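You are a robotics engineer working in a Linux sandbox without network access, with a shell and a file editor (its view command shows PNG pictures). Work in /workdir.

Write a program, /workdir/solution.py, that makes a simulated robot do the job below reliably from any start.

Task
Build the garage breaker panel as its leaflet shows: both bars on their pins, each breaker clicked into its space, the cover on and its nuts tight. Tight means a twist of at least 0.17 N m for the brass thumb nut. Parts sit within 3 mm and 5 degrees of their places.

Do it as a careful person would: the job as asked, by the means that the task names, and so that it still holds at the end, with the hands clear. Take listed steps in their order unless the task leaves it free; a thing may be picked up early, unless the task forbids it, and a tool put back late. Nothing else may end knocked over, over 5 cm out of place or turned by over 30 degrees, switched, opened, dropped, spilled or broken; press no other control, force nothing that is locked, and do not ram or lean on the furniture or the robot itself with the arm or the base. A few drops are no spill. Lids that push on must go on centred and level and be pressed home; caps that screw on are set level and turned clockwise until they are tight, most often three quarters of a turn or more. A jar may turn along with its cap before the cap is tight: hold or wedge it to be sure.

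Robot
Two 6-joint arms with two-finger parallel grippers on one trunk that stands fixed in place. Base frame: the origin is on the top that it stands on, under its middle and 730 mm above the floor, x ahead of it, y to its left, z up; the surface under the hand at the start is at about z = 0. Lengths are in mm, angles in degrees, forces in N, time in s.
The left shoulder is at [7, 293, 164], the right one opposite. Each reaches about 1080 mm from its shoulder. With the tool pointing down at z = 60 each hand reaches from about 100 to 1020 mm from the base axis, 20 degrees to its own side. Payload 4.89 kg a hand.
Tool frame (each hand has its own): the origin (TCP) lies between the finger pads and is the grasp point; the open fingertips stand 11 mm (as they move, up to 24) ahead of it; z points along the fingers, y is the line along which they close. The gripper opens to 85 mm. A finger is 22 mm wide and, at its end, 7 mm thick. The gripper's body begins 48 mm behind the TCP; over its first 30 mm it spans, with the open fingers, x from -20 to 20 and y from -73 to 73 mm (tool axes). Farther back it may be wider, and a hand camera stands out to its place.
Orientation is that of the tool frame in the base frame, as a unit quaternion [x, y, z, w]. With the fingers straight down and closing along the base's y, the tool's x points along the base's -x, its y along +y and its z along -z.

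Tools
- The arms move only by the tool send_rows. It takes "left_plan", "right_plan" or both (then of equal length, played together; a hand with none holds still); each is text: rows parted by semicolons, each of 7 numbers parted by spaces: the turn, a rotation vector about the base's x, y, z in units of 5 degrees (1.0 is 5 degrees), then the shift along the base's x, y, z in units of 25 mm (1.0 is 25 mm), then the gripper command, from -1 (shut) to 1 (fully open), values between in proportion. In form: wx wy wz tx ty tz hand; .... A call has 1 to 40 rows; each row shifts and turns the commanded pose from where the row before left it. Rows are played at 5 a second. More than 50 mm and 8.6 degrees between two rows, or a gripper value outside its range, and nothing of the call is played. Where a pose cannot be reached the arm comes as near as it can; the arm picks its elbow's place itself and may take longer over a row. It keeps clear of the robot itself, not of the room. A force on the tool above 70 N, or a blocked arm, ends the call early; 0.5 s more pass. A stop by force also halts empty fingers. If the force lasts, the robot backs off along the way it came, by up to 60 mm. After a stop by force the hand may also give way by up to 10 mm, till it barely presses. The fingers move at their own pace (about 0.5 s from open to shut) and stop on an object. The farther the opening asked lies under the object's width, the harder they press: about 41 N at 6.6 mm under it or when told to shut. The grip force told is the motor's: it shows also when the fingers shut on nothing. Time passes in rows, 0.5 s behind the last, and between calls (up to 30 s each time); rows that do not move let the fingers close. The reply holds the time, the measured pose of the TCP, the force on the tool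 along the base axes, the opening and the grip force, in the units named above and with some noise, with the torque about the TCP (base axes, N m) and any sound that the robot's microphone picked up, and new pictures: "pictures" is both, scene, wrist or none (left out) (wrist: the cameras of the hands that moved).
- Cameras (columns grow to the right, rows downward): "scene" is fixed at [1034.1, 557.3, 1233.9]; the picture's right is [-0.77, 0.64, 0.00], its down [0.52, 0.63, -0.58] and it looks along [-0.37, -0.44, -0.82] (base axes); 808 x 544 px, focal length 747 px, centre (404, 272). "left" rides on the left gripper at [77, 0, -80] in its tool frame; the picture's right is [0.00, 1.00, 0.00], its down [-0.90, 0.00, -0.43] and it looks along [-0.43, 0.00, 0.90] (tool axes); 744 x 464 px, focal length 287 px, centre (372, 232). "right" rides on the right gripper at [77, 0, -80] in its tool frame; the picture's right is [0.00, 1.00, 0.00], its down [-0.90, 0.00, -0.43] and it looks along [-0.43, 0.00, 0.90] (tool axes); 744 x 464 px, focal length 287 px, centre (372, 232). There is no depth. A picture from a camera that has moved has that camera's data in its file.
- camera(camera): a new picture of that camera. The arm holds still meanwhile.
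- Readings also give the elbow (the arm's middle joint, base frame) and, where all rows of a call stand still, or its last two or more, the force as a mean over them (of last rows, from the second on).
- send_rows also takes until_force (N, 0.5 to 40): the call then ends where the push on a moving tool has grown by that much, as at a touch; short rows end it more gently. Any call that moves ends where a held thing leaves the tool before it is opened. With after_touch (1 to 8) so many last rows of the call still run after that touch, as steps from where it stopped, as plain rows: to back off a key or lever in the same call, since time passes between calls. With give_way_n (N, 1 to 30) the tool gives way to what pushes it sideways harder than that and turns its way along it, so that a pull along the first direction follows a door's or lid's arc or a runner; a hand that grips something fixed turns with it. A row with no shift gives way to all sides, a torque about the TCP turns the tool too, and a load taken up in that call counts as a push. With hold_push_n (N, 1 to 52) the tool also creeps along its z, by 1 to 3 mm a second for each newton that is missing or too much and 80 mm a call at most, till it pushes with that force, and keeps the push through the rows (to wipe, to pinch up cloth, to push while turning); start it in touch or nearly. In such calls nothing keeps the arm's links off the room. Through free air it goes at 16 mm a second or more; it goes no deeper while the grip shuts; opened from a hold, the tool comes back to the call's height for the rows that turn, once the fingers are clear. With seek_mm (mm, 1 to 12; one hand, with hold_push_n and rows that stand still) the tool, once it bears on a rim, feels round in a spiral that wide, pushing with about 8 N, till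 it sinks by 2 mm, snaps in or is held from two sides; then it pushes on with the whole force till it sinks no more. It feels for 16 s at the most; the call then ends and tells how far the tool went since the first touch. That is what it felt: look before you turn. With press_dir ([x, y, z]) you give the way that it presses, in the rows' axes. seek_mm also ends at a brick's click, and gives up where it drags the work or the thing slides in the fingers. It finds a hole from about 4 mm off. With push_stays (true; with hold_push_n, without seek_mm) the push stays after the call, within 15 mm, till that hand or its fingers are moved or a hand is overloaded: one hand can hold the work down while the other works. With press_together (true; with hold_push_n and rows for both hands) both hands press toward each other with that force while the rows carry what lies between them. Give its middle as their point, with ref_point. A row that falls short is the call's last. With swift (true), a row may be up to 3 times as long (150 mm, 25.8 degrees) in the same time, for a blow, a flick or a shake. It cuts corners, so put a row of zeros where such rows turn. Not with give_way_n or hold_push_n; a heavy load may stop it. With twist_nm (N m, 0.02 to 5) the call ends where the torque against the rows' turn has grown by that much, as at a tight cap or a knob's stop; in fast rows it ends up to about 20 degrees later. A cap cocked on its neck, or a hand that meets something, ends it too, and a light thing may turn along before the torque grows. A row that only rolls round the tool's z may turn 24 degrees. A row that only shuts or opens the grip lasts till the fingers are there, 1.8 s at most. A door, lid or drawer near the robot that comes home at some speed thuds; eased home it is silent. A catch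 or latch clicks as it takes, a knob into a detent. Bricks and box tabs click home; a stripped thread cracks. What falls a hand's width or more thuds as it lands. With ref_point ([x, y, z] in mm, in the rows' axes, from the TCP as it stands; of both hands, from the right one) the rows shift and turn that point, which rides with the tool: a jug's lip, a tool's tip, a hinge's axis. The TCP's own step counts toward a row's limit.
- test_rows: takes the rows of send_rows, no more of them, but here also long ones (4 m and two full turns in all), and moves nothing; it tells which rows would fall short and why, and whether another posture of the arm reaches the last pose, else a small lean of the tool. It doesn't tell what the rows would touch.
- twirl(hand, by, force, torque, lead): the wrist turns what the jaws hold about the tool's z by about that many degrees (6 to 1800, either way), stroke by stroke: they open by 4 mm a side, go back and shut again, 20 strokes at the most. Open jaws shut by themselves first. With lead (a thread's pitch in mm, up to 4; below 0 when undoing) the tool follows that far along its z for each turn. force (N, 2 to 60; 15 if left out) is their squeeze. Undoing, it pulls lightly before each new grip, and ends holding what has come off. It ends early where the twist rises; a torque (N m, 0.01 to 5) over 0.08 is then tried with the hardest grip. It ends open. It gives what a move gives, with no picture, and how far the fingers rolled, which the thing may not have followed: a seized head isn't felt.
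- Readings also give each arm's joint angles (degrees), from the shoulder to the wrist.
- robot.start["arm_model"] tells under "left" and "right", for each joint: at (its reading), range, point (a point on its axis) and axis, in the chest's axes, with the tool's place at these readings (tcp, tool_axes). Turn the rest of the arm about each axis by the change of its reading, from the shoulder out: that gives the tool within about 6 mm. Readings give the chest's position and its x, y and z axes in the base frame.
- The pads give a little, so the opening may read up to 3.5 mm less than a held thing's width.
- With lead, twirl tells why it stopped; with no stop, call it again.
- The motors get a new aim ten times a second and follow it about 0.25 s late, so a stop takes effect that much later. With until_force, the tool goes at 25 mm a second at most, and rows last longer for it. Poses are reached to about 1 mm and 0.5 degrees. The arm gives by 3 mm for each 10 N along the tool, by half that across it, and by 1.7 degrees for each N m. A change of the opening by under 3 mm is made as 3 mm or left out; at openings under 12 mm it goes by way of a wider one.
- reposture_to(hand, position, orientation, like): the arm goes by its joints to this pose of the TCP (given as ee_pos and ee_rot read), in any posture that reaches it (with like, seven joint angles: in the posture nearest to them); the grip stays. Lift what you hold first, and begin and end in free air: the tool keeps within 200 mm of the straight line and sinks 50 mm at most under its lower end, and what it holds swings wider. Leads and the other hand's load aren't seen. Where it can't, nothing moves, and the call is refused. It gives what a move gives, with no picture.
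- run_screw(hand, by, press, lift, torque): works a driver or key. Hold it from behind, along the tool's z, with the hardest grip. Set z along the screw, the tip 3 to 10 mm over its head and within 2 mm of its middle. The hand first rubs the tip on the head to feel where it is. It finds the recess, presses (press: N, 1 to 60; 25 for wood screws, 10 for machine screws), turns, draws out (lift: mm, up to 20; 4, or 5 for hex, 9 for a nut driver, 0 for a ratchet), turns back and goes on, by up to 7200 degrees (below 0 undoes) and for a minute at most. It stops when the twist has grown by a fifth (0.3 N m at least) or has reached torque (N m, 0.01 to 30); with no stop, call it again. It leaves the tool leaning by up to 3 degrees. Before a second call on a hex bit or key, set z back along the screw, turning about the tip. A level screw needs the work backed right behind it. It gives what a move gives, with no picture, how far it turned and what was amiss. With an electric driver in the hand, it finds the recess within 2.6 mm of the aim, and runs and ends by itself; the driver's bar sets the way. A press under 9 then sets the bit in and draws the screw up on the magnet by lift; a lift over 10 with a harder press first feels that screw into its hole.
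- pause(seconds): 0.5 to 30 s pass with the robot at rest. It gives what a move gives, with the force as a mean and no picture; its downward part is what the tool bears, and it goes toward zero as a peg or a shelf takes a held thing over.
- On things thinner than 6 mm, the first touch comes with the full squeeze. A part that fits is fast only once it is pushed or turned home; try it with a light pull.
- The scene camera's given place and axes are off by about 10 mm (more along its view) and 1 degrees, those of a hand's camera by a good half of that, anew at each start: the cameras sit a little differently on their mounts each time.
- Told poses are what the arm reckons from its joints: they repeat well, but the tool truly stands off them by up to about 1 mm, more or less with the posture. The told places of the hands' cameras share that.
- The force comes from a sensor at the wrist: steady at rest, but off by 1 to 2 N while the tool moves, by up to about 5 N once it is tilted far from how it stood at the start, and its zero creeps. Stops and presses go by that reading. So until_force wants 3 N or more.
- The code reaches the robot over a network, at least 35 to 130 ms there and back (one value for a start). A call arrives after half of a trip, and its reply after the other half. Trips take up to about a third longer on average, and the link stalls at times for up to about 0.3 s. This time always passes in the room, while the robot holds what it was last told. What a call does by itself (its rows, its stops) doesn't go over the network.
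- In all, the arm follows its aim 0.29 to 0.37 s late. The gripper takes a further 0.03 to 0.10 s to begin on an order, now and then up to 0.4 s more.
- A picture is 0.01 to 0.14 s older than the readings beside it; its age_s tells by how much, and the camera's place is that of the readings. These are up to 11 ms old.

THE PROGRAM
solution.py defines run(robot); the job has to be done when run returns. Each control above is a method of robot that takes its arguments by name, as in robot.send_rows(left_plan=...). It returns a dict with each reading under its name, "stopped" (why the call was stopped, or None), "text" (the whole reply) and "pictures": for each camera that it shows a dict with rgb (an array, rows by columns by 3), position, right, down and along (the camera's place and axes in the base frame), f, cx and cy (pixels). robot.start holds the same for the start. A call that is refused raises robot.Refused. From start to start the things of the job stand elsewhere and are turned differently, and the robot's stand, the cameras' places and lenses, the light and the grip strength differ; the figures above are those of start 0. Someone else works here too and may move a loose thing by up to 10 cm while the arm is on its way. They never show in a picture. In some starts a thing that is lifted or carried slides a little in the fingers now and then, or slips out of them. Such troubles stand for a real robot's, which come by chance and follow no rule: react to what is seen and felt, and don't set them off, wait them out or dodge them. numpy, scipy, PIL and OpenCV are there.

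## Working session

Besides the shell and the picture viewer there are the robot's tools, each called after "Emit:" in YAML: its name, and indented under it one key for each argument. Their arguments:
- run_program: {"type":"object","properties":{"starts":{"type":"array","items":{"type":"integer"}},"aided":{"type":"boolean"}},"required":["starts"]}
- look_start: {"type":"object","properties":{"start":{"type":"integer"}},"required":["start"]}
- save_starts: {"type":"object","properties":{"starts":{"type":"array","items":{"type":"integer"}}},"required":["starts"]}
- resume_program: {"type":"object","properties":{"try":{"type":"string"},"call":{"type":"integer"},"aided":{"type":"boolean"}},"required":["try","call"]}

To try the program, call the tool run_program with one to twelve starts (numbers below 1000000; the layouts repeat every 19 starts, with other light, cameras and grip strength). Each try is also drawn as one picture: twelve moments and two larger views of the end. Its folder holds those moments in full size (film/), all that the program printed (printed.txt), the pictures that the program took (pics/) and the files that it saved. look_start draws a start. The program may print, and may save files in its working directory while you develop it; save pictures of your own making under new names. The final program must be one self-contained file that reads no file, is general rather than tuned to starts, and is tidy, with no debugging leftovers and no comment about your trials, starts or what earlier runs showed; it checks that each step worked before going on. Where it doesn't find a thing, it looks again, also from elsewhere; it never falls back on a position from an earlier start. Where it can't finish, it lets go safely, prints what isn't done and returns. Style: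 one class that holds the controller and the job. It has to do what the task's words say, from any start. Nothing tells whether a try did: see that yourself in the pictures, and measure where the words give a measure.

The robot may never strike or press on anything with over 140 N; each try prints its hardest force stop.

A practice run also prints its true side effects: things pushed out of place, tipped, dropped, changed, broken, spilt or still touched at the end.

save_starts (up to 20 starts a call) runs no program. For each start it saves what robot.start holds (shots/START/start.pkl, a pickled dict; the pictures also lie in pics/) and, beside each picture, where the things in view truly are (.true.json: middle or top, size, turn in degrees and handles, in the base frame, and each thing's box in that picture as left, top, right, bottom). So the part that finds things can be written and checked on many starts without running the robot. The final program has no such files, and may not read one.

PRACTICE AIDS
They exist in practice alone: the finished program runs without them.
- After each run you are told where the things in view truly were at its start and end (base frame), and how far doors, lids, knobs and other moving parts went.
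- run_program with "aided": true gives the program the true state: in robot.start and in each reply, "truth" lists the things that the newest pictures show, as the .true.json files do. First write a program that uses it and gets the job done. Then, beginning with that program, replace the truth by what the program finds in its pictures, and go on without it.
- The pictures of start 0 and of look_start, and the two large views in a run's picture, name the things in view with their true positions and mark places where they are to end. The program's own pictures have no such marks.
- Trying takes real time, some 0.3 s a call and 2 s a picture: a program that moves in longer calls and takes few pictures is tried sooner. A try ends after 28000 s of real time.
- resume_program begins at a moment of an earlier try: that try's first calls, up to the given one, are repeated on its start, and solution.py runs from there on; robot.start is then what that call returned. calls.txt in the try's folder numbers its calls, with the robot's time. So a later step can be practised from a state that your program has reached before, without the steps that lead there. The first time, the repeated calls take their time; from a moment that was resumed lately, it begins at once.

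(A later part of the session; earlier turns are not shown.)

```bash
cd /workdir && ls && wc -l src/* && cat mk.sh && cat devwrap.txt
```

```text
ba0.py
ba1.py
cal0.pkl
data.py
detect_test.txt
dev0.py
devwrap.txt
dv.py
fake.py
g0.py
lib0.py
lib1.py
mk.sh
mont.py
par.sh
pics
plan_test.txt
runs
shots
solution.py
src
start0
v
  207 src/10_geom.py
  140 src/20_view.py
  161 src/30_models.py
   74 src/40_fit.py
  299 src/45_find.py
  144 src/50_grasps.py
  707 src/60_job.py
 1732 total
#!/bin/bash
# mk.sh final | dev [RUN CALL]
cd /workdir; cat src/*.py > solution.py
if [ "$1" != final ]; then cat devwrap.txt >> solution.py; [ -n "$2" ] && sed -i "s/^RESUME = None/RESUME = ('$2', $3)/" solution.py; fi
python -c "import ast;ast.parse(open('/workdir/solution.py').read())" && wc -l solution.py


# ======================= development wrapper
import pickle, sys, time, traceback, re, copy
RESUME = None
np.set_printoptions(linewidth=220, suppress=True, precision=1)
LOG = open("log.txt", "w")
LOOKS = open("looks.pkl", "wb")
def log(*a): print(*a, file=LOG, flush=True)
def six(T): return np.r_[T[:3, 3], Rotation.from_matrix(T[:3, :3]).as_rotvec(degrees=True)]
def stack():
    f, names = sys._getframe(1), []
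    while f:
        if f.f_code.co_qualname.startswith("PanelJob.") and "<" not in f.f_code.co_name: names.append(f.f_code.co_name)
        f = f.f_back
    return ">".join(n for n in names[::-1] if n not in ("build", "install", "advance", "send", "move"))
NAMES = {'white': 'white', 'green': 'green', 'blue': 'blue', 'red': 'red', 'yellow': 'yellow', 'silver': 'neutral', 'copper': 'ground', 'nut': 'brass', 'cover': 'panel cover'}
def middle(kind, T): return moved(T, (0, 0, 7 if kind == 'nut' else 6.5 if kind in BARS else 10 if kind == 'cover' else 33))
class Spy:
    def __init__(s, robot): s.r, s.start, s.Refused, s.n, s.truth, s.job = robot, robot.start, robot.Refused, 0, [], None
    def __getattr__(s, name):
        f = getattr(s.r, name)
        def call(**k):
            try: r = f(**k)
            except s.Refused as e:
                log("REFUSED", stack(), name, e); raise
            s.n += 1
            if r.get("pictures"): s.truth = r.get("truth") or []
            h = k.get("hand") or k.get("camera") or ("left" if "left_plan" in k else "right")
            rows = k.get(h + "_plan", "").count(";") + 1
            heard = re.findall(r"heard: [^\n]*", r["text"])
            if name == "camera":
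                p = dict(r["pictures"][h]); p["rgb"] = cv2.imencode(".png", np.asarray(p["rgb"], np.uint8))[1]
                pickle.dump(dict(n=s.n, stack=stack(), hand=h, picture=p, state=state(s.job), truth=s.truth), LOOKS); LOOKS.flush()
                log(s.n, stack(), "CAM", h[0])
            else:
                log(s.n, "%.0f" % r["clock"], stack(), "" if name == "send_rows" else name, h[0], rows, k.get("until_force", ""), np.array(r[h + "_ee_pos"]),
                    "F", np.array(r[h + "_contact_force"]), "M %.2f %.2f %.2f" % tuple(r[h + "_torque"]), "w", r[h + "_grip_width"], (r["stopped"] or "")[:150], *heard,
                    *([r["text"][:400].replace("\n", " ")] if name == "twirl" else []))
            return r
        return call
def state(J):
    d = {k: v for k, v in vars(J).items() if k not in ("robot", "troubles", "assembly", "fitted", "reading")}
    d["done"], d["seats"] = len(J.fitted), [seat for _, seat in J.fitted]
    d["reading"] = {k: v for k, v in J.reading.items() if k not in ("pictures", "truth")}
    return d
def truth_err(kind, T):
    c = [np.array(t["centre"]) - middle(kind, T) for t in SPY.truth if t["name"].startswith(NAMES[kind])]
    return min(c, key=np.linalg.norm) if c else None
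_rated, _fit, _find = rated, fit, find_parts
def rated(kind, place, views, others, **o):
    T, q = _rated(kind, place, views, others, **o)
    who = sys._getframe(1).f_code.co_qualname
    if who.startswith("PanelJob.") and "<" not in who:
        log("     rated", who[9:], kind, "%.2f" % q, "moved", np.r_[difference(place, T)], "truth-est", truth_err(kind, T) if len(views) == 1 else "")
    return T, q
def fit(model, place, *a, **o):
    T, q = _fit(model, place, *a, **o)
    who = sys._getframe(1).f_code.co_qualname
    if who.startswith("PanelJob."): log("     fit", who[9:], len(model.boxes), "%.2f" % q, "moved", np.r_[difference(place, T)])
    return T, q
def find_parts(kind, count, *a):
    F = _find(kind, count, *a)
    log("     find", kind, count, [(middle(kind, T).round().tolist(), quarter_turns(T), round(float(q), 2)) for T, q in F[:count + 1]])
    return F
class DevJob(PanelJob):
    def plan(s, kind, seat):
        pickle.dump(state(s), open("state_%d.pkl" % SPY.n, "wb"))
        p = super().plan(kind, seat)
        log("PLAN call", SPY.n, "step", len(s.fitted), kind, p.part.kind, p.hand, "HANDOVER" if p.final else "ASIDE %s" % six(p.spot) if p.spot is not None else "", "cost %.1f" % p.cost,
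            "part", six(p.part.place), "w", p.grasp.width, "tilt %.0f" % np.degrees(np.arccos(min(1, -(p.part.place @ p.grasp.tool)[2, 2]))))
        return p
    def gauge(s, hand, view):
        part = s.held[hand]; before = part.grip
        super().gauge(hand, view)
        log("     gauge", part.kind, "moved(tool axes)", np.r_[difference(before, part.grip)], "truth-est", truth_err(part.kind, s.tool(hand) @ part.grip))
    def advance(s, kind, seat):
        try: return super().advance(kind, seat)
        except s.troubles as e:
            log("SETBACK", e); raise
def run(robot):
    global SPY
    SPY = Spy(robot)
    if RESUME:
        d = pickle.load(open("/workdir/runs/%s/state_%d.pkl" % RESUME, "rb")); SPY.n = RESUME[1]
        SPY.start = pickle.load(open("/workdir/shots/0/start.pkl", "rb"))
    J = SPY.job = DevJob(SPY)
    if RESUME:
        J.fitted = [(SHAPES[k], seat) for (k, _), seat in zip(STEPS, d.pop("seats"))]; d.pop("done"); vars(J).update(d); J.reading = robot.start
        J.assembly = joined([(SHAPES["panel"], np.eye(4))] + J.fitted); J.get_bearings = lambda: None
    t = time.time()
    try: J.build()
    except Exception:
        log(traceback.format_exc()); print(traceback.format_exc()[-900:])
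    print("calls", SPY.n, "clock", J.reading["clock"], "real %.0f" % (time.time() - t), "cpu %.0f" % time.process_time())
```

```bash
cd /workdir && cat src/10_geom.py src/20_view.py src/30_models.py
```

```text
"""Builds the garage breaker panel of the leaflet: bars, breakers, cover, thumb nuts."""
import functools
import itertools
from types import SimpleNamespace

import cv2
import numpy as np
from scipy import ndimage
from scipy.optimize import least_squares
from scipy.spatial.transform import Rotation

HANDS = ("left", "right")
OTHER = {"left": "right", "right": "left"}
X, Y, Z = np.eye(3)
BOARD = 12.0


# ---------------------------------------------------------------- poses and boxes
# A pose is a 4 x 4 matrix in mm. A box is a row: centre (3), half sizes (3), axes (9).

def pose(position=(0, 0, 0), rotation=np.eye(3)):
    result = np.eye(4)
    result[:3, :3], result[:3, 3] = rotation, position
    return result


def shift(x=0.0, y=0.0, z=0.0):
    return pose((x, y, z))


def turn(axis, degrees):
    return pose(rotation=Rotation.from_rotvec(np.multiply(axis, degrees), degrees=True).as_matrix())


def unit(vectors):
    return vectors / np.maximum(np.linalg.norm(vectors, axis=-1, keepdims=True), 1e-9)


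def cross(a, b):
    return a[..., [1, 2, 0]] * b[..., [2, 0, 1]] - a[..., [2, 0, 1]] * b[..., [1, 2, 0]]


def frame(position, z, y):
    """The pose with this z axis whose y axis lies nearest to y."""
    z = unit(np.asarray(z, float))
    x = unit(cross(np.asarray(y), z))
    return pose(position, np.column_stack([x, cross(z, x), z]))


def inverse(p):
    return pose(-p[:3, :3].T @ p[:3, 3], p[:3, :3].T)


def moved(p, points):
    return np.asarray(points, float) @ p[:3, :3].T + p[:3, 3]


def turned_about(p, point, axis, degrees):
    return pose(point) @ turn(axis, degrees) @ pose(-np.asarray(point)) @ p


def difference(a, b):
    """Shift (mm) and rotation vector (degrees) that lead from pose a to pose b."""
    return b[:3, 3] - a[:3, 3], Rotation.from_matrix(b[:3, :3] @ a[:3, :3].T).as_rotvec(degrees=True)


def distance(a, b):
    return tuple(float(np.linalg.norm(part)) for part in difference(a, b))


def line(a, b, step=48.0, angle=8.3):
    """Poses along the straight way from a to b, without a."""
    way, rotation = difference(a, b)
    count = int(max(1, np.ceil(np.linalg.norm(way) / step), np.ceil(np.linalg.norm(rotation) / angle)))
    return [pose(a[:3, 3] + way * k / count, turn(rotation, k / count)[:3, :3] @ a[:3, :3])
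            for k in range(1, count + 1)]


def box(x0, x1, y0, y1, z0, z1):
    low, high = np.array([x0, y0, z0], float), np.array([x1, y1, z1], float)
    return np.r_[(low + high) / 2, abs(high - low) / 2, np.eye(3).ravel()]


def beam(a, b, radius, side):
    """The box round a link from a to b."""
    axes = frame(a, b - a, side)[:3, :3]
    return np.r_[(a + b) / 2, radius, radius, np.linalg.norm(b - a) / 2, axes.ravel()]


def placed(p, boxes):
    axes = p[:3, :3] @ boxes[:, 6:].reshape(-1, 3, 3)
    return np.c_[moved(p, boxes[:, :3]), boxes[:, 3:6], axes.reshape(-1, 9)]


def gap(first, second, limit=60.0):
    """The least gap between two sets of boxes by separating axes; below 0 where they overlap."""
    if not len(first) or not len(second):
        return limit
    offset = first[:, None, :3] - second[None, :, :3]
    local = np.einsum("ijk,jkl->ijl", offset, second[:, 6:].reshape(-1, 3, 3))
    rough = (abs(local) - second[:, 3:6]).max(2) - np.linalg.norm(first[:, 3:6], axis=1)[:, None]
    i, j = np.nonzero(rough < limit)
    if not len(i):
        return limit
    a, b = (s[:, 6:].reshape(-1, 3, 3).transpose(0, 2, 1) for s in (first[i], second[j]))
    axes = np.concatenate([a, b, unit(cross(a[:, :, None], b[:, None]).reshape(-1, 9, 3) + 1e-7)], 1)
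    apart = abs(axes @ offset[i, j][..., None])
    apart -= abs(axes @ a.transpose(0, 2, 1)) @ first[i, 3:6, None]
    apart -= abs(axes @ b.transpose(0, 2, 1)) @ second[j, 3:6, None]
    return min(limit, float(apart.max(1).min()))


def inside(points, boxes, margin=0.0):
    """Which of the points lie in one of the boxes."""
    result = np.zeros(points.shape[:-1], bool)
    for b in boxes:
        result |= (abs((points - b[:3]) @ b[6:].reshape(3, 3)) < b[3:6] + margin).all(-1)
    return result


def hidden(eye, points, boxes, slack=0.6):
    """Which of the points have one of the boxes between them and the eye."""
    if not len(boxes) or not len(points):
        return np.zeros(len(points), bool)
    axes, rays = boxes[:, 6:].reshape(-1, 3, 3).transpose(2, 0, 1), points - eye
    step = 1 / (axes @ rays.T + 1e-9)
    middle, half = (axes * (boxes[:, :3] - eye)).sum(2)[..., None] * step, abs((boxes.T[3:6, :, None] - 0.05) * step)
    enter, leave = (middle - half).max(0), (middle + half).min(0)
    return ((enter < leave) & (leave > 0) & (enter < 1 - slack / np.linalg.norm(rays, axis=1))).any(0)


# ---------------------------------------------------------------- the robot's shape

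DOWN = turn(Y, 180)
CAMERA_MOUNT = frame((77, 0, -80), (-0.4297, 0, 0.903), (-0.903, 0, -0.4297))
UPPER_ARM, FOREARM, WRIST_SIDE, WRIST_LINK, WRIST_TO_TCP = 425.0, 392.0, 134.0, 100.0, 242.0
JOINT_LOW = np.array([-165, -90, 12, -60, 22, -171.0])
JOINT_HIGH = np.array([165, 105, 158, 265, 158, 171.0])
OPEN = 85.0


def fingertip(width):
    """How far the fingertips stand ahead of the TCP at this opening."""
    return np.sqrt(57.1 ** 2 - (width / 2 - 4.9) ** 2) - 32.8


def gripper_boxes(width):
    """Pads, their brackets, knuckles, links, body and camera in the tool frame."""
    tip, half = fingertip(width), width / 2
    boxes = []
    for wide, inner, outer, back, front in ((11, 0, 7, 37.5, 0), (7.5, 7, 13, 45, 4), (14, 0, 32, 60, 39)):
        boxes += [box(-wide, wide, s * (half + inner), s * (half + outer), tip - back, tip - front)
                  for s in (-1, 1)]
    reach = max(half + 32, 62)
    camera = placed(CAMERA_MOUNT, box(-24, 24, -24, 24, -28, 1)[None])[0]
    return np.array(boxes + [box(-20, 20, -reach, reach, -100, -45), box(-38, 38, -38, 38, -150, -78),
                             box(30, 75, -12, 12, -135, -100), camera])


def arm_forward(base, side, joints):
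    """The tool's pose and the boxes of the arm's links; side is 1 for the right arm, else -1."""
    pan, lift, elbow, pitch, swing, roll = np.radians(joints)
    out = np.array([np.cos(pan), side * np.sin(pan), 0])
    across = cross(Z, out)
    inward = side * across

    def along(angle):
        return np.sin(angle) * out + np.cos(angle) * Z

    middle = base + UPPER_ARM * along(lift)
    end = middle + FOREARM * along(lift + elbow)
    link = along(lift + elbow - pitch + np.pi / 2)
    first = end + WRIST_SIDE * inward
    wrist = first + WRIST_LINK * link
    z = np.sin(swing) * cross(across, link) + np.cos(swing) * inward
    x = -np.cos(roll) * link - side * np.sin(roll) * cross(z, link)
    tool = pose(wrist + WRIST_TO_TCP * z, np.column_stack([x, cross(z, x), z]))
    links = [beam(base + 138 * inward, middle + 138 * inward, 42, across),
             beam(middle - 55 * inward, middle + 205 * inward, 60, Z),
             beam(middle, end, 45, across), beam(end - 55 * inward, first, 44, link),
             beam(first - 58 * link, wrist, 44, across), beam(wrist - 58 * z, wrist + 100 * z, 44, link)]
    return tool, np.array(links)


def arm_inverse(base, side, tool):
    """The joint angles for a tool pose with the elbow up, or None where it is out of reach."""
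    z = tool[:3, 2]
    wrist = tool[:3, 3] - WRIST_TO_TCP * z - base
    radius = np.hypot(wrist[0], wrist[1])
    if radius < WRIST_SIDE + 25:
        return None
    heading = np.arctan2(wrist[1], wrist[0]) - side * np.arcsin(WRIST_SIDE / radius)
    out = np.array([np.cos(heading), np.sin(heading), 0])
    across = cross(Z, out)
    link = unit(cross(z, across))
    ahead, up = (wrist - WRIST_LINK * link) @ out, (wrist - WRIST_LINK * link) @ Z
    cosine = (ahead ** 2 + up ** 2 - UPPER_ARM ** 2 - FOREARM ** 2) / (2 * UPPER_ARM * FOREARM)
    if abs(cosine) > 1:
        return None
    elbow = np.arccos(cosine)
    lift = np.arctan2(ahead, up) - np.arctan2(FOREARM * np.sin(elbow), UPPER_ARM + FOREARM * cosine)
    pitch = lift + elbow + np.arctan2(link @ Z, link @ out)
    swing = np.arccos(np.clip(side * z @ across, -1, 1))
    roll = np.arctan2(-side * cross(z, link) @ tool[:3, 0], -link @ tool[:3, 0])
    joints = np.degrees([side * heading, lift, elbow, pitch, swing, roll])
    return joints if (joints > JOINT_LOW).all() and (joints < JOINT_HIGH).all() else None



# ---------------------------------------------------------------- pictures

CORNERS = np.array(list(itertools.product((-1, 1), repeat=3)))


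def corners(boxes):
    axes = boxes[:, 6:].reshape(-1, 3, 3)
    return boxes[:, None, :3] + (CORNERS * boxes[:, None, 3:6]) @ axes.transpose(0, 2, 1)


def take_view(picture, hand, robot_boxes, mount=np.eye(4)):
    """A hand camera's picture with its told pose and the robot's parts that may block it."""
    axes = Rotation.from_matrix(np.array([picture[k] for k in ("right", "down", "along")]).T).as_matrix()
    view = SimpleNamespace(hand=hand, rgb=np.array(picture["rgb"], np.uint8), f=picture["f"],
                           centre=np.array([picture["cx"], picture["cy"]]) - 0.5,
                           told=pose(picture["position"], axes))
    view.smooth = cv2.GaussianBlur(view.rgb.astype(np.float32), (0, 0), 0.6)
    view.robot = robot_boxes[(moved(inverse(view.told), corners(robot_boxes))[..., 2] > 25).all(1)]
    mount_view(view, mount)
    return view


def mount_view(view, mount):
    """Corrects the camera's pose, masks the robot, and takes the wood's tone as the colour standard."""
    view.camera, view.maps = view.told @ mount, {}
    view.free = np.ones(view.rgb.shape[:2], np.uint8)
    for outline in project(view, corners(view.robot)):
        cv2.fillConvexPoly(view.free, cv2.convexHull(outline.astype(np.int32)), 0)
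    every = tones(view.smooth[::4, ::4][view.free[::4, ::4] > 0])
    every = every[every[:, 2] > 3.9]
    view.wood = np.array([0.24, -0.38, 4.8])
    for reach in (0.3, 0.2, 0.12, 0.1):
        near = np.linalg.norm(every[:, :2] - view.wood[:2], axis=1) < reach
        if near.sum() > 200:
            view.wood = np.median(every[near], axis=0)


def project(view, points):
    local = (points - view.camera[:3, 3]) @ view.camera[:3, :3]
    return local[..., :2] * view.f / np.maximum(local[..., 2:], 1.0) + view.centre


def camera_rays(view, pixels):
    return unit(np.c_[(pixels - view.centre) / view.f, np.ones(len(pixels))])


def within(view, pixels, border=3):
    return ((pixels > border) & (pixels < np.array(view.free.shape[::-1]) - 1 - border)).all(-1)


def sample(image, pixels):
    """The image at a table of pixels, interpolated."""
    return cv2.remap(image, pixels.astype(np.float32), None, cv2.INTER_LINEAR)


def tones(rgb):
    """Red and blue against green, and the brightness, as logarithms."""
    r, g, b = np.moveaxis(np.log(rgb + 6), -1, 0)
    return np.stack([r - g, b - g, g], -1)


# Each hue is a stretch in the plane of the first two tones, reckoned from the wood's.
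HUES = {"wood": (-0.02, 0.04, 0.08, -0.12), "grey": (-0.22, 0.36, -0.14, 0.22),
        "brass": (0.03, -0.36, 0.2, -0.85), "yellow": (-0.15, -0.5, 0.0, -1.4),
        "copper": (0.3, -0.18, 0.85, -0.65), "red": (0.65, 0.2, 1.1, 0.05),
        "green": (-0.6, -0.08, -1.0, -0.22), "blue": (-0.5, 0.65, -0.95, 0.85)}


def hue_tables():
    grid = np.moveaxis(np.mgrid[-100:100, -100:100] / 50, 0, -1)
    weights = {}
    for name, ends in HUES.items():
        start, way = np.array(ends[:2]), np.subtract(ends[2:], ends[:2])
        nearest = start + np.clip((grid - start) @ way / (way @ way), 0, 1)[..., None] * way
        weights[name] = np.exp(-np.linalg.norm(grid - nearest, axis=-1) / 0.04)
    tables = {name: weight / sum(weights.values()) for name, weight in weights.items()}
    tables.update(dark=tables["grey"], white=tables["grey"], silver=tables["grey"], thing=1 - tables["wood"],
                  brass=tables["brass"] + 0.7 * tables["yellow"], yellow=tables["yellow"] + 0.7 * tables["brass"],
                  glossy=0.45 + 0.55 * (tables["brass"] + 0.7 * tables["yellow"]), any=np.ones(grid.shape[:2]))
    return {name: table.astype(np.float32) for name, table in tables.items()}


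HUE_TABLES = hue_tables()
BRIGHTNESS = {"dark": (-9, -0.45), "white": (-0.3, 9), "silver": (-0.65, 9)}


def likeness(view, rgb, paint):
    """How well colours seen in a view suit a paint, from 0 to 1."""
    tone = tones(rgb) - view.wood
    cell = np.clip(tone[..., :2] * 50 + 100.5, 0, 199).astype(int)
    result = HUE_TABLES[paint][cell[..., 0], cell[..., 1]]
    if paint == "dark":
        result = np.maximum(result, np.clip((-1.1 - tone[..., 2]) * 3, 0, 1) * (tone[..., 0] < 0.3))
    if paint in BRIGHTNESS:
        low, high = BRIGHTNESS[paint]
        result = result * np.clip(0.5 + np.minimum(tone[..., 2] - low, high - tone[..., 2]) * 3, 0, 1)
    return result


def small_move(values):
    return pose(values[:3], Rotation.from_rotvec(values[3:], degrees=True).as_matrix())


def calibrate(views):
    """How each camera sits on its mount: the rays to like features have to meet, most on the bench."""
    sift = cv2.SIFT_create(1200, contrastThreshold=0.012, enable_precise_upscale=True)
    found = [sift.detectAndCompute(cv2.cvtColor(v.rgb, cv2.COLOR_RGB2GRAY), v.free) for v in views]
    rays = [camera_rays(v, cv2.KeyPoint_convert(keys)) for v, (keys, _) in zip(views, found)]
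    pairs = []
    for i, j in itertools.combinations(range(len(views)), 2):
        if np.linalg.norm(views[i].told[:3, 3] - views[j].told[:3, 3]) > 60:
            matches = cv2.BFMatcher().knnMatch(found[i][1], found[j][1], k=2)
            pairs += [(i, j, *rays[i][a.queryIdx], *rays[j][a.trainIdx])
                      for a, b in matches if a.distance < 0.7 * b.distance]
    pairs = np.array(pairs)

    def meeting(values):
        mounts = dict(zip(HANDS, map(small_move, values.reshape(2, 6))))
        cameras = np.array([v.told @ mounts[v.hand] for v in views])
        first, second = cameras[pairs[:, 0].astype(int)], cameras[pairs[:, 1].astype(int)]
        a = np.einsum("nij,nj->ni", first[:, :3, :3], pairs[:, 2:5])
        b = np.einsum("nij,nj->ni", second[:, :3, :3], pairs[:, 5:8])
        between, normal = second[:, :3, 3] - first[:, :3, 3], np.cross(a, b)
        sine = np.linalg.norm(normal, axis=1) + 1e-6
        depth = (np.cross(between, b) * normal).sum(1) / sine ** 2
        return (between * normal).sum(1) / sine, first[:, 2, 3] + depth * a[:, 2], sine

    def errors(values, levels):
        miss, height, sine = meeting(values)
        off = np.where(height < BOARD / 2, height, height - BOARD) * sine
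        return np.r_[miss, off * levels, values * np.tile([0.15, 0.15, 0.15, 1.2, 1.2, 1.2], 2)]

    values = np.zeros(12)
    miss, height, _ = meeting(values)
    pairs = pairs[(abs(miss) < 25) & (height > -40) & (height < 120)]
    for scale, levels in ((4, 0), (1.5, 0), (0.7, 0), (1, 0.5), (0.6, 0.7)):
        values = least_squares(errors, values, args=(levels,), loss="cauchy", f_scale=scale, max_nfev=15).x
    return dict(zip(HANDS, map(small_move, values.reshape(2, 6))))


# ---------------------------------------------------------------- the parts' shapes
# An edge sample is a row: point, direction, the two faces' normals, the way out of the part.

PITCH, SEAT, BAR_SEAT, RIM, NUT_SEAT, STUD_TOP = 19.6, 10.0, 30.0, 53.0, 54.3, 70.0
PINS = [(x, y) for y in (60, -60) for x in (-45, 45)]
STUDS = [(x, y) for y in (68, -68) for x in (-133, 133)]


def rectangle(x0, x1, y0, y1):
    return np.array([(x0, y0), (x1, y0), (x1, y1), (x0, y1)], float)


def circle(radius, x=0, y=0, count=20):
    angles = np.arange(count) * 2 * np.pi / count
    return np.c_[np.cos(angles), np.sin(angles)] * radius * (1 + 3.3 / count ** 2) + (x, y)


def edge_samples(a, b, first, second, out, step):
    count = max(1, round(np.linalg.norm(b - a) / step))
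    return [np.r_[a + (b - a) * (k + 0.5) / count, unit(b - a), first, second, out] for k in range(count)]


def prism(outline, low, high, step=4.0):
    rows = []
    normals = unit(np.cross(np.c_[np.roll(outline, -1, 0) - outline, 0 * outline[:, 0]], Z))
    for k, (a, b) in enumerate(zip(outline, np.roll(outline, -1, 0))):
        side, before = normals[k], normals[k - 1]
        rows += edge_samples(np.r_[a, low], np.r_[a, high], side, before, side + before, step)
        for z, face in ((low, -Z), (high, Z)):
            rows += edge_samples(np.r_[a, z], np.r_[b, z], side, face, side + face, step)
    return rows


def mark(outline, z, face=Z, hole=False, step=4.0):
    """The border of a patch or a hole in a level face."""
    rows = []
    for a, b in zip(outline, np.roll(outline, -1, 0)):
        out = np.cross(np.r_[b - a, 0], Z) * (-1 if hole else 1)
        rows += edge_samples(np.r_[a, z], np.r_[b, z], face, -face, out, step)
    return rows


def block(*limits, step=4.0):
    return prism(rectangle(*limits[:4]), *limits[4:], step)


def lattice(*limits, counts):
    axes = [np.linspace(low, high, n) for low, high, n in zip(limits[::2], limits[1::2], counts)]
    return np.stack(np.meshgrid(*axes), -1).reshape(-1, 3)


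def faces(limits, step):
    """Points on a block's faces, each with its normal."""
    rows, spans = [], np.reshape(limits, (3, 2)).astype(float)
    for axis, end in itertools.product(range(3), range(2)):
        within_face = spans + (2.5, -2.5)
        within_face[axis] = spans[axis, end]
        points = lattice(*within_face.ravel(), counts=1 + np.ceil(np.diff(within_face)[:, 0] / step).astype(int))
        rows += [np.r_[point, np.eye(3)[axis] * (2 * end - 1)] for point in points]
    return np.array(rows)


def shape(boxes, edges, skin=(), creases=False):
    """A part's model: solid boxes, edge samples by the paint inside them, surface points by their paint."""
    boxes = np.array([box(*b) if len(b) == 6 else b for b in boxes])
    return SimpleNamespace(boxes=boxes, creases=creases, edges=np.concatenate([rows for _, rows in edges]),
                           paints=np.concatenate([[paint] * len(rows) for paint, rows in edges]),
                           skin={paint: rows[~inside(rows[:, :3] + 0.5 * rows[:, 3:], boxes)] for paint, rows in skin})


def joined(pieces):
    """One model of several, each with its pose."""
    edges = []
    for model, place in pieces:
        rows = model.edges.reshape(-1, 5, 3) @ place[:3, :3].T
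        rows[:, 0] += place[:3, 3]
        edges.append(rows.reshape(-1, 15))
    return SimpleNamespace(boxes=np.concatenate([placed(place, model.boxes) for model, place in pieces]),
                           edges=np.concatenate(edges), paints=np.concatenate([model.paints for model, _ in pieces]),
                           creases=False, skin={})


def breaker_shape(colour, poles):
    half = (poles * PITCH - 0.6) / 2
    body, cap = (-half, half, -37, 37, 0, 42), (0.5 - half, half - 0.5, -22, 22, 42, 58)
    toggle = (4.7 - half, half - 4.7, -15, -7.5, 58, 66)
    cap_top = mark(rectangle(*toggle[:4]), 58, hole=True)
    return shape([body, cap, toggle], [("dark", block(*body) + block(*toggle, step=2.5)),
                                       (colour, block(*cap, step=3) + cap_top)],
                 [("dark", faces(body, 12)), (colour, faces(cap, 7))])


def bar_shape(metal):
    body = (-60, 60, -6, 6, 0, 12)
    holes = sum((mark(circle(3.2, x, count=8), z, face, hole=True)
                 for x in (-45, 45) for z, face in ((12, Z), (0, -Z))), [])
    screws = sum((mark(circle(2.8, x, count=8), 13) for x in range(-30, 31, 10)), [])
    top = [row for row in block(*body, step=3) if row[2] == 12]
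    rest = [row for row in block(*body, step=3) if row[2] < 12]
    return shape([body], [(metal, top + holes), ("any", rest + screws)], [(metal, faces(body, 7))], creases=True)


def nut_shape():
    solids = [placed(turn(Z, angle), box(-11.2, 11.2, -4.6, 4.6, 4, 14)[None])[0] for angle in range(0, 180, 45)]
    edges = prism(circle(12.5), 4, 14, 3) + prism(circle(6, count=14), 0, 4, 2)
    edges += mark(circle(3.1, count=24), 14, hole=True) + mark(circle(3.1, count=24), 0, -Z, hole=True)
    skin = [(x * r, y * r, z, *normal) for x, y in circle(1, count=10)
            for r, z, normal in ((8, 14, Z), (9, 4, -Z), (12, 9, (x, y, 0)))]
    return shape(solids + [(-5, 5, -5, 5, 0, 4)], [("glossy", edges)], [("brass", np.array(skin))], creases=True)


def cover_shape():
    tabs = [(-30, 30, y - 2, y + 2, 1.3, 20) for y in (-45, 45)]
    plate = [(-150, 150, 23, 85, 0, 1.3), (-150, 150, -85, -23, 0, 1.3),
             (-150, -118, -23, 23, 0, 1.3), (118, 150, -23, 23, 0, 1.3)]
    edges = block(-150, 150, -85, 85, 0, 1.3, step=8) + mark(rectangle(-118, 118, -23, 23), 1.3, hole=True, step=8)
    edges += sum((mark(circle(4, x, y, 10), 1.3, hole=True) for x, y in STUDS), [])
    return shape(plate + tabs, [("silver", edges), ("any", block(*tabs[0]) + block(*tabs[1]))],
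                 [("silver", np.concatenate([faces(strip, 25) for strip in plate[:2]]))])


def panel_shape():
    walls = [(-150, 150, 83, 85, 0, 51.5), (-150, 150, -85, -83, 0, 51.5),
             (-150, -148, -85, 85, 0, 51.5), (148, 150, -85, 85, 0, 51.5), (-150, 150, -85, 85, 0, 2)]
    pan = [(-120.6, 120.6, -43, 43, 2, 9), (-120.6, 120.6, 38.5, 43, 9, 18), (-120.6, 120.6, -43, -38.5, 9, 18)]
    posts = [(x - r, x + r, y - r, y + r, low, high)
             for x, y in STUDS for r, low, high in ((6, 2, RIM), (2.7, RIM, STUD_TOP))]
    pins = [(x - r, x + r, y - r, y + r, low, high)
            for x, y in PINS for r, low, high in ((4.5, 2, BAR_SEAT), (2.5, BAR_SEAT, 42))]
    stabs = [(x - 0.8, x + 0.8, 12, 28, 9, 21) for x in (np.arange(12) - 5.5) * PITCH]
    dark = [row for row in block(-120.6, 120.6, -43, 43, 2, 18, step=7) if abs(row[1]) > 38.5]
    dark += [row for row in block(-120.6, 120.6, -38, 38, 2, 9) if abs(row[4]) > 0.5 and row[2] > 5]
    dark += sum((prism(circle(5.5, x, y, 12), 2, BAR_SEAT, 6) for x, y in PINS), [])
    return shape(walls + pan + posts + pins + stabs,
                 [("grey", block(-150, 150, -85, 85, 0, 51.5, step=6)), ("dark", dark),
                  ("copper", mark(rectangle(-117.6, 117.6, 12, 28), 9.5, step=6))])


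def stud_shape():
    length = STUD_TOP - NUT_SEAT
    return shape([(-2, 2, -2, 2, 0, length)], [("any", prism(circle(3, count=16), 0, length, 1))])


def leaflet_shape():
    """The sheet leans back over its prop; its printed face looks along -y."""
    sheet = shape([(-212, 212, 0, 300, -4, 0)], [("white", mark(rectangle(-212, 212, 0, 300), 0, step=12))])
    return joined([(sheet, shift(z=4) @ turn(X, 60))])


def board_shape():
    slab = (-419, 419, -169, 169, 0, BOARD)
    return shape([slab], [("wood", block(*slab, step=12))], creases=True)


POLES = {"white": 2, "green": 2, "blue": 1, "red": 1, "yellow": 1}
BARS = {"silver": 60, "copper": -60}
SHAPES = {**{colour: breaker_shape(colour, poles) for colour, poles in POLES.items()},
          **{metal: bar_shape(metal) for metal in BARS}, "nut": nut_shape(), "cover": cover_shape(),
          "panel": panel_shape(), "stud": stud_shape(), "leaflet": leaflet_shape(), "board": board_shape()}
```

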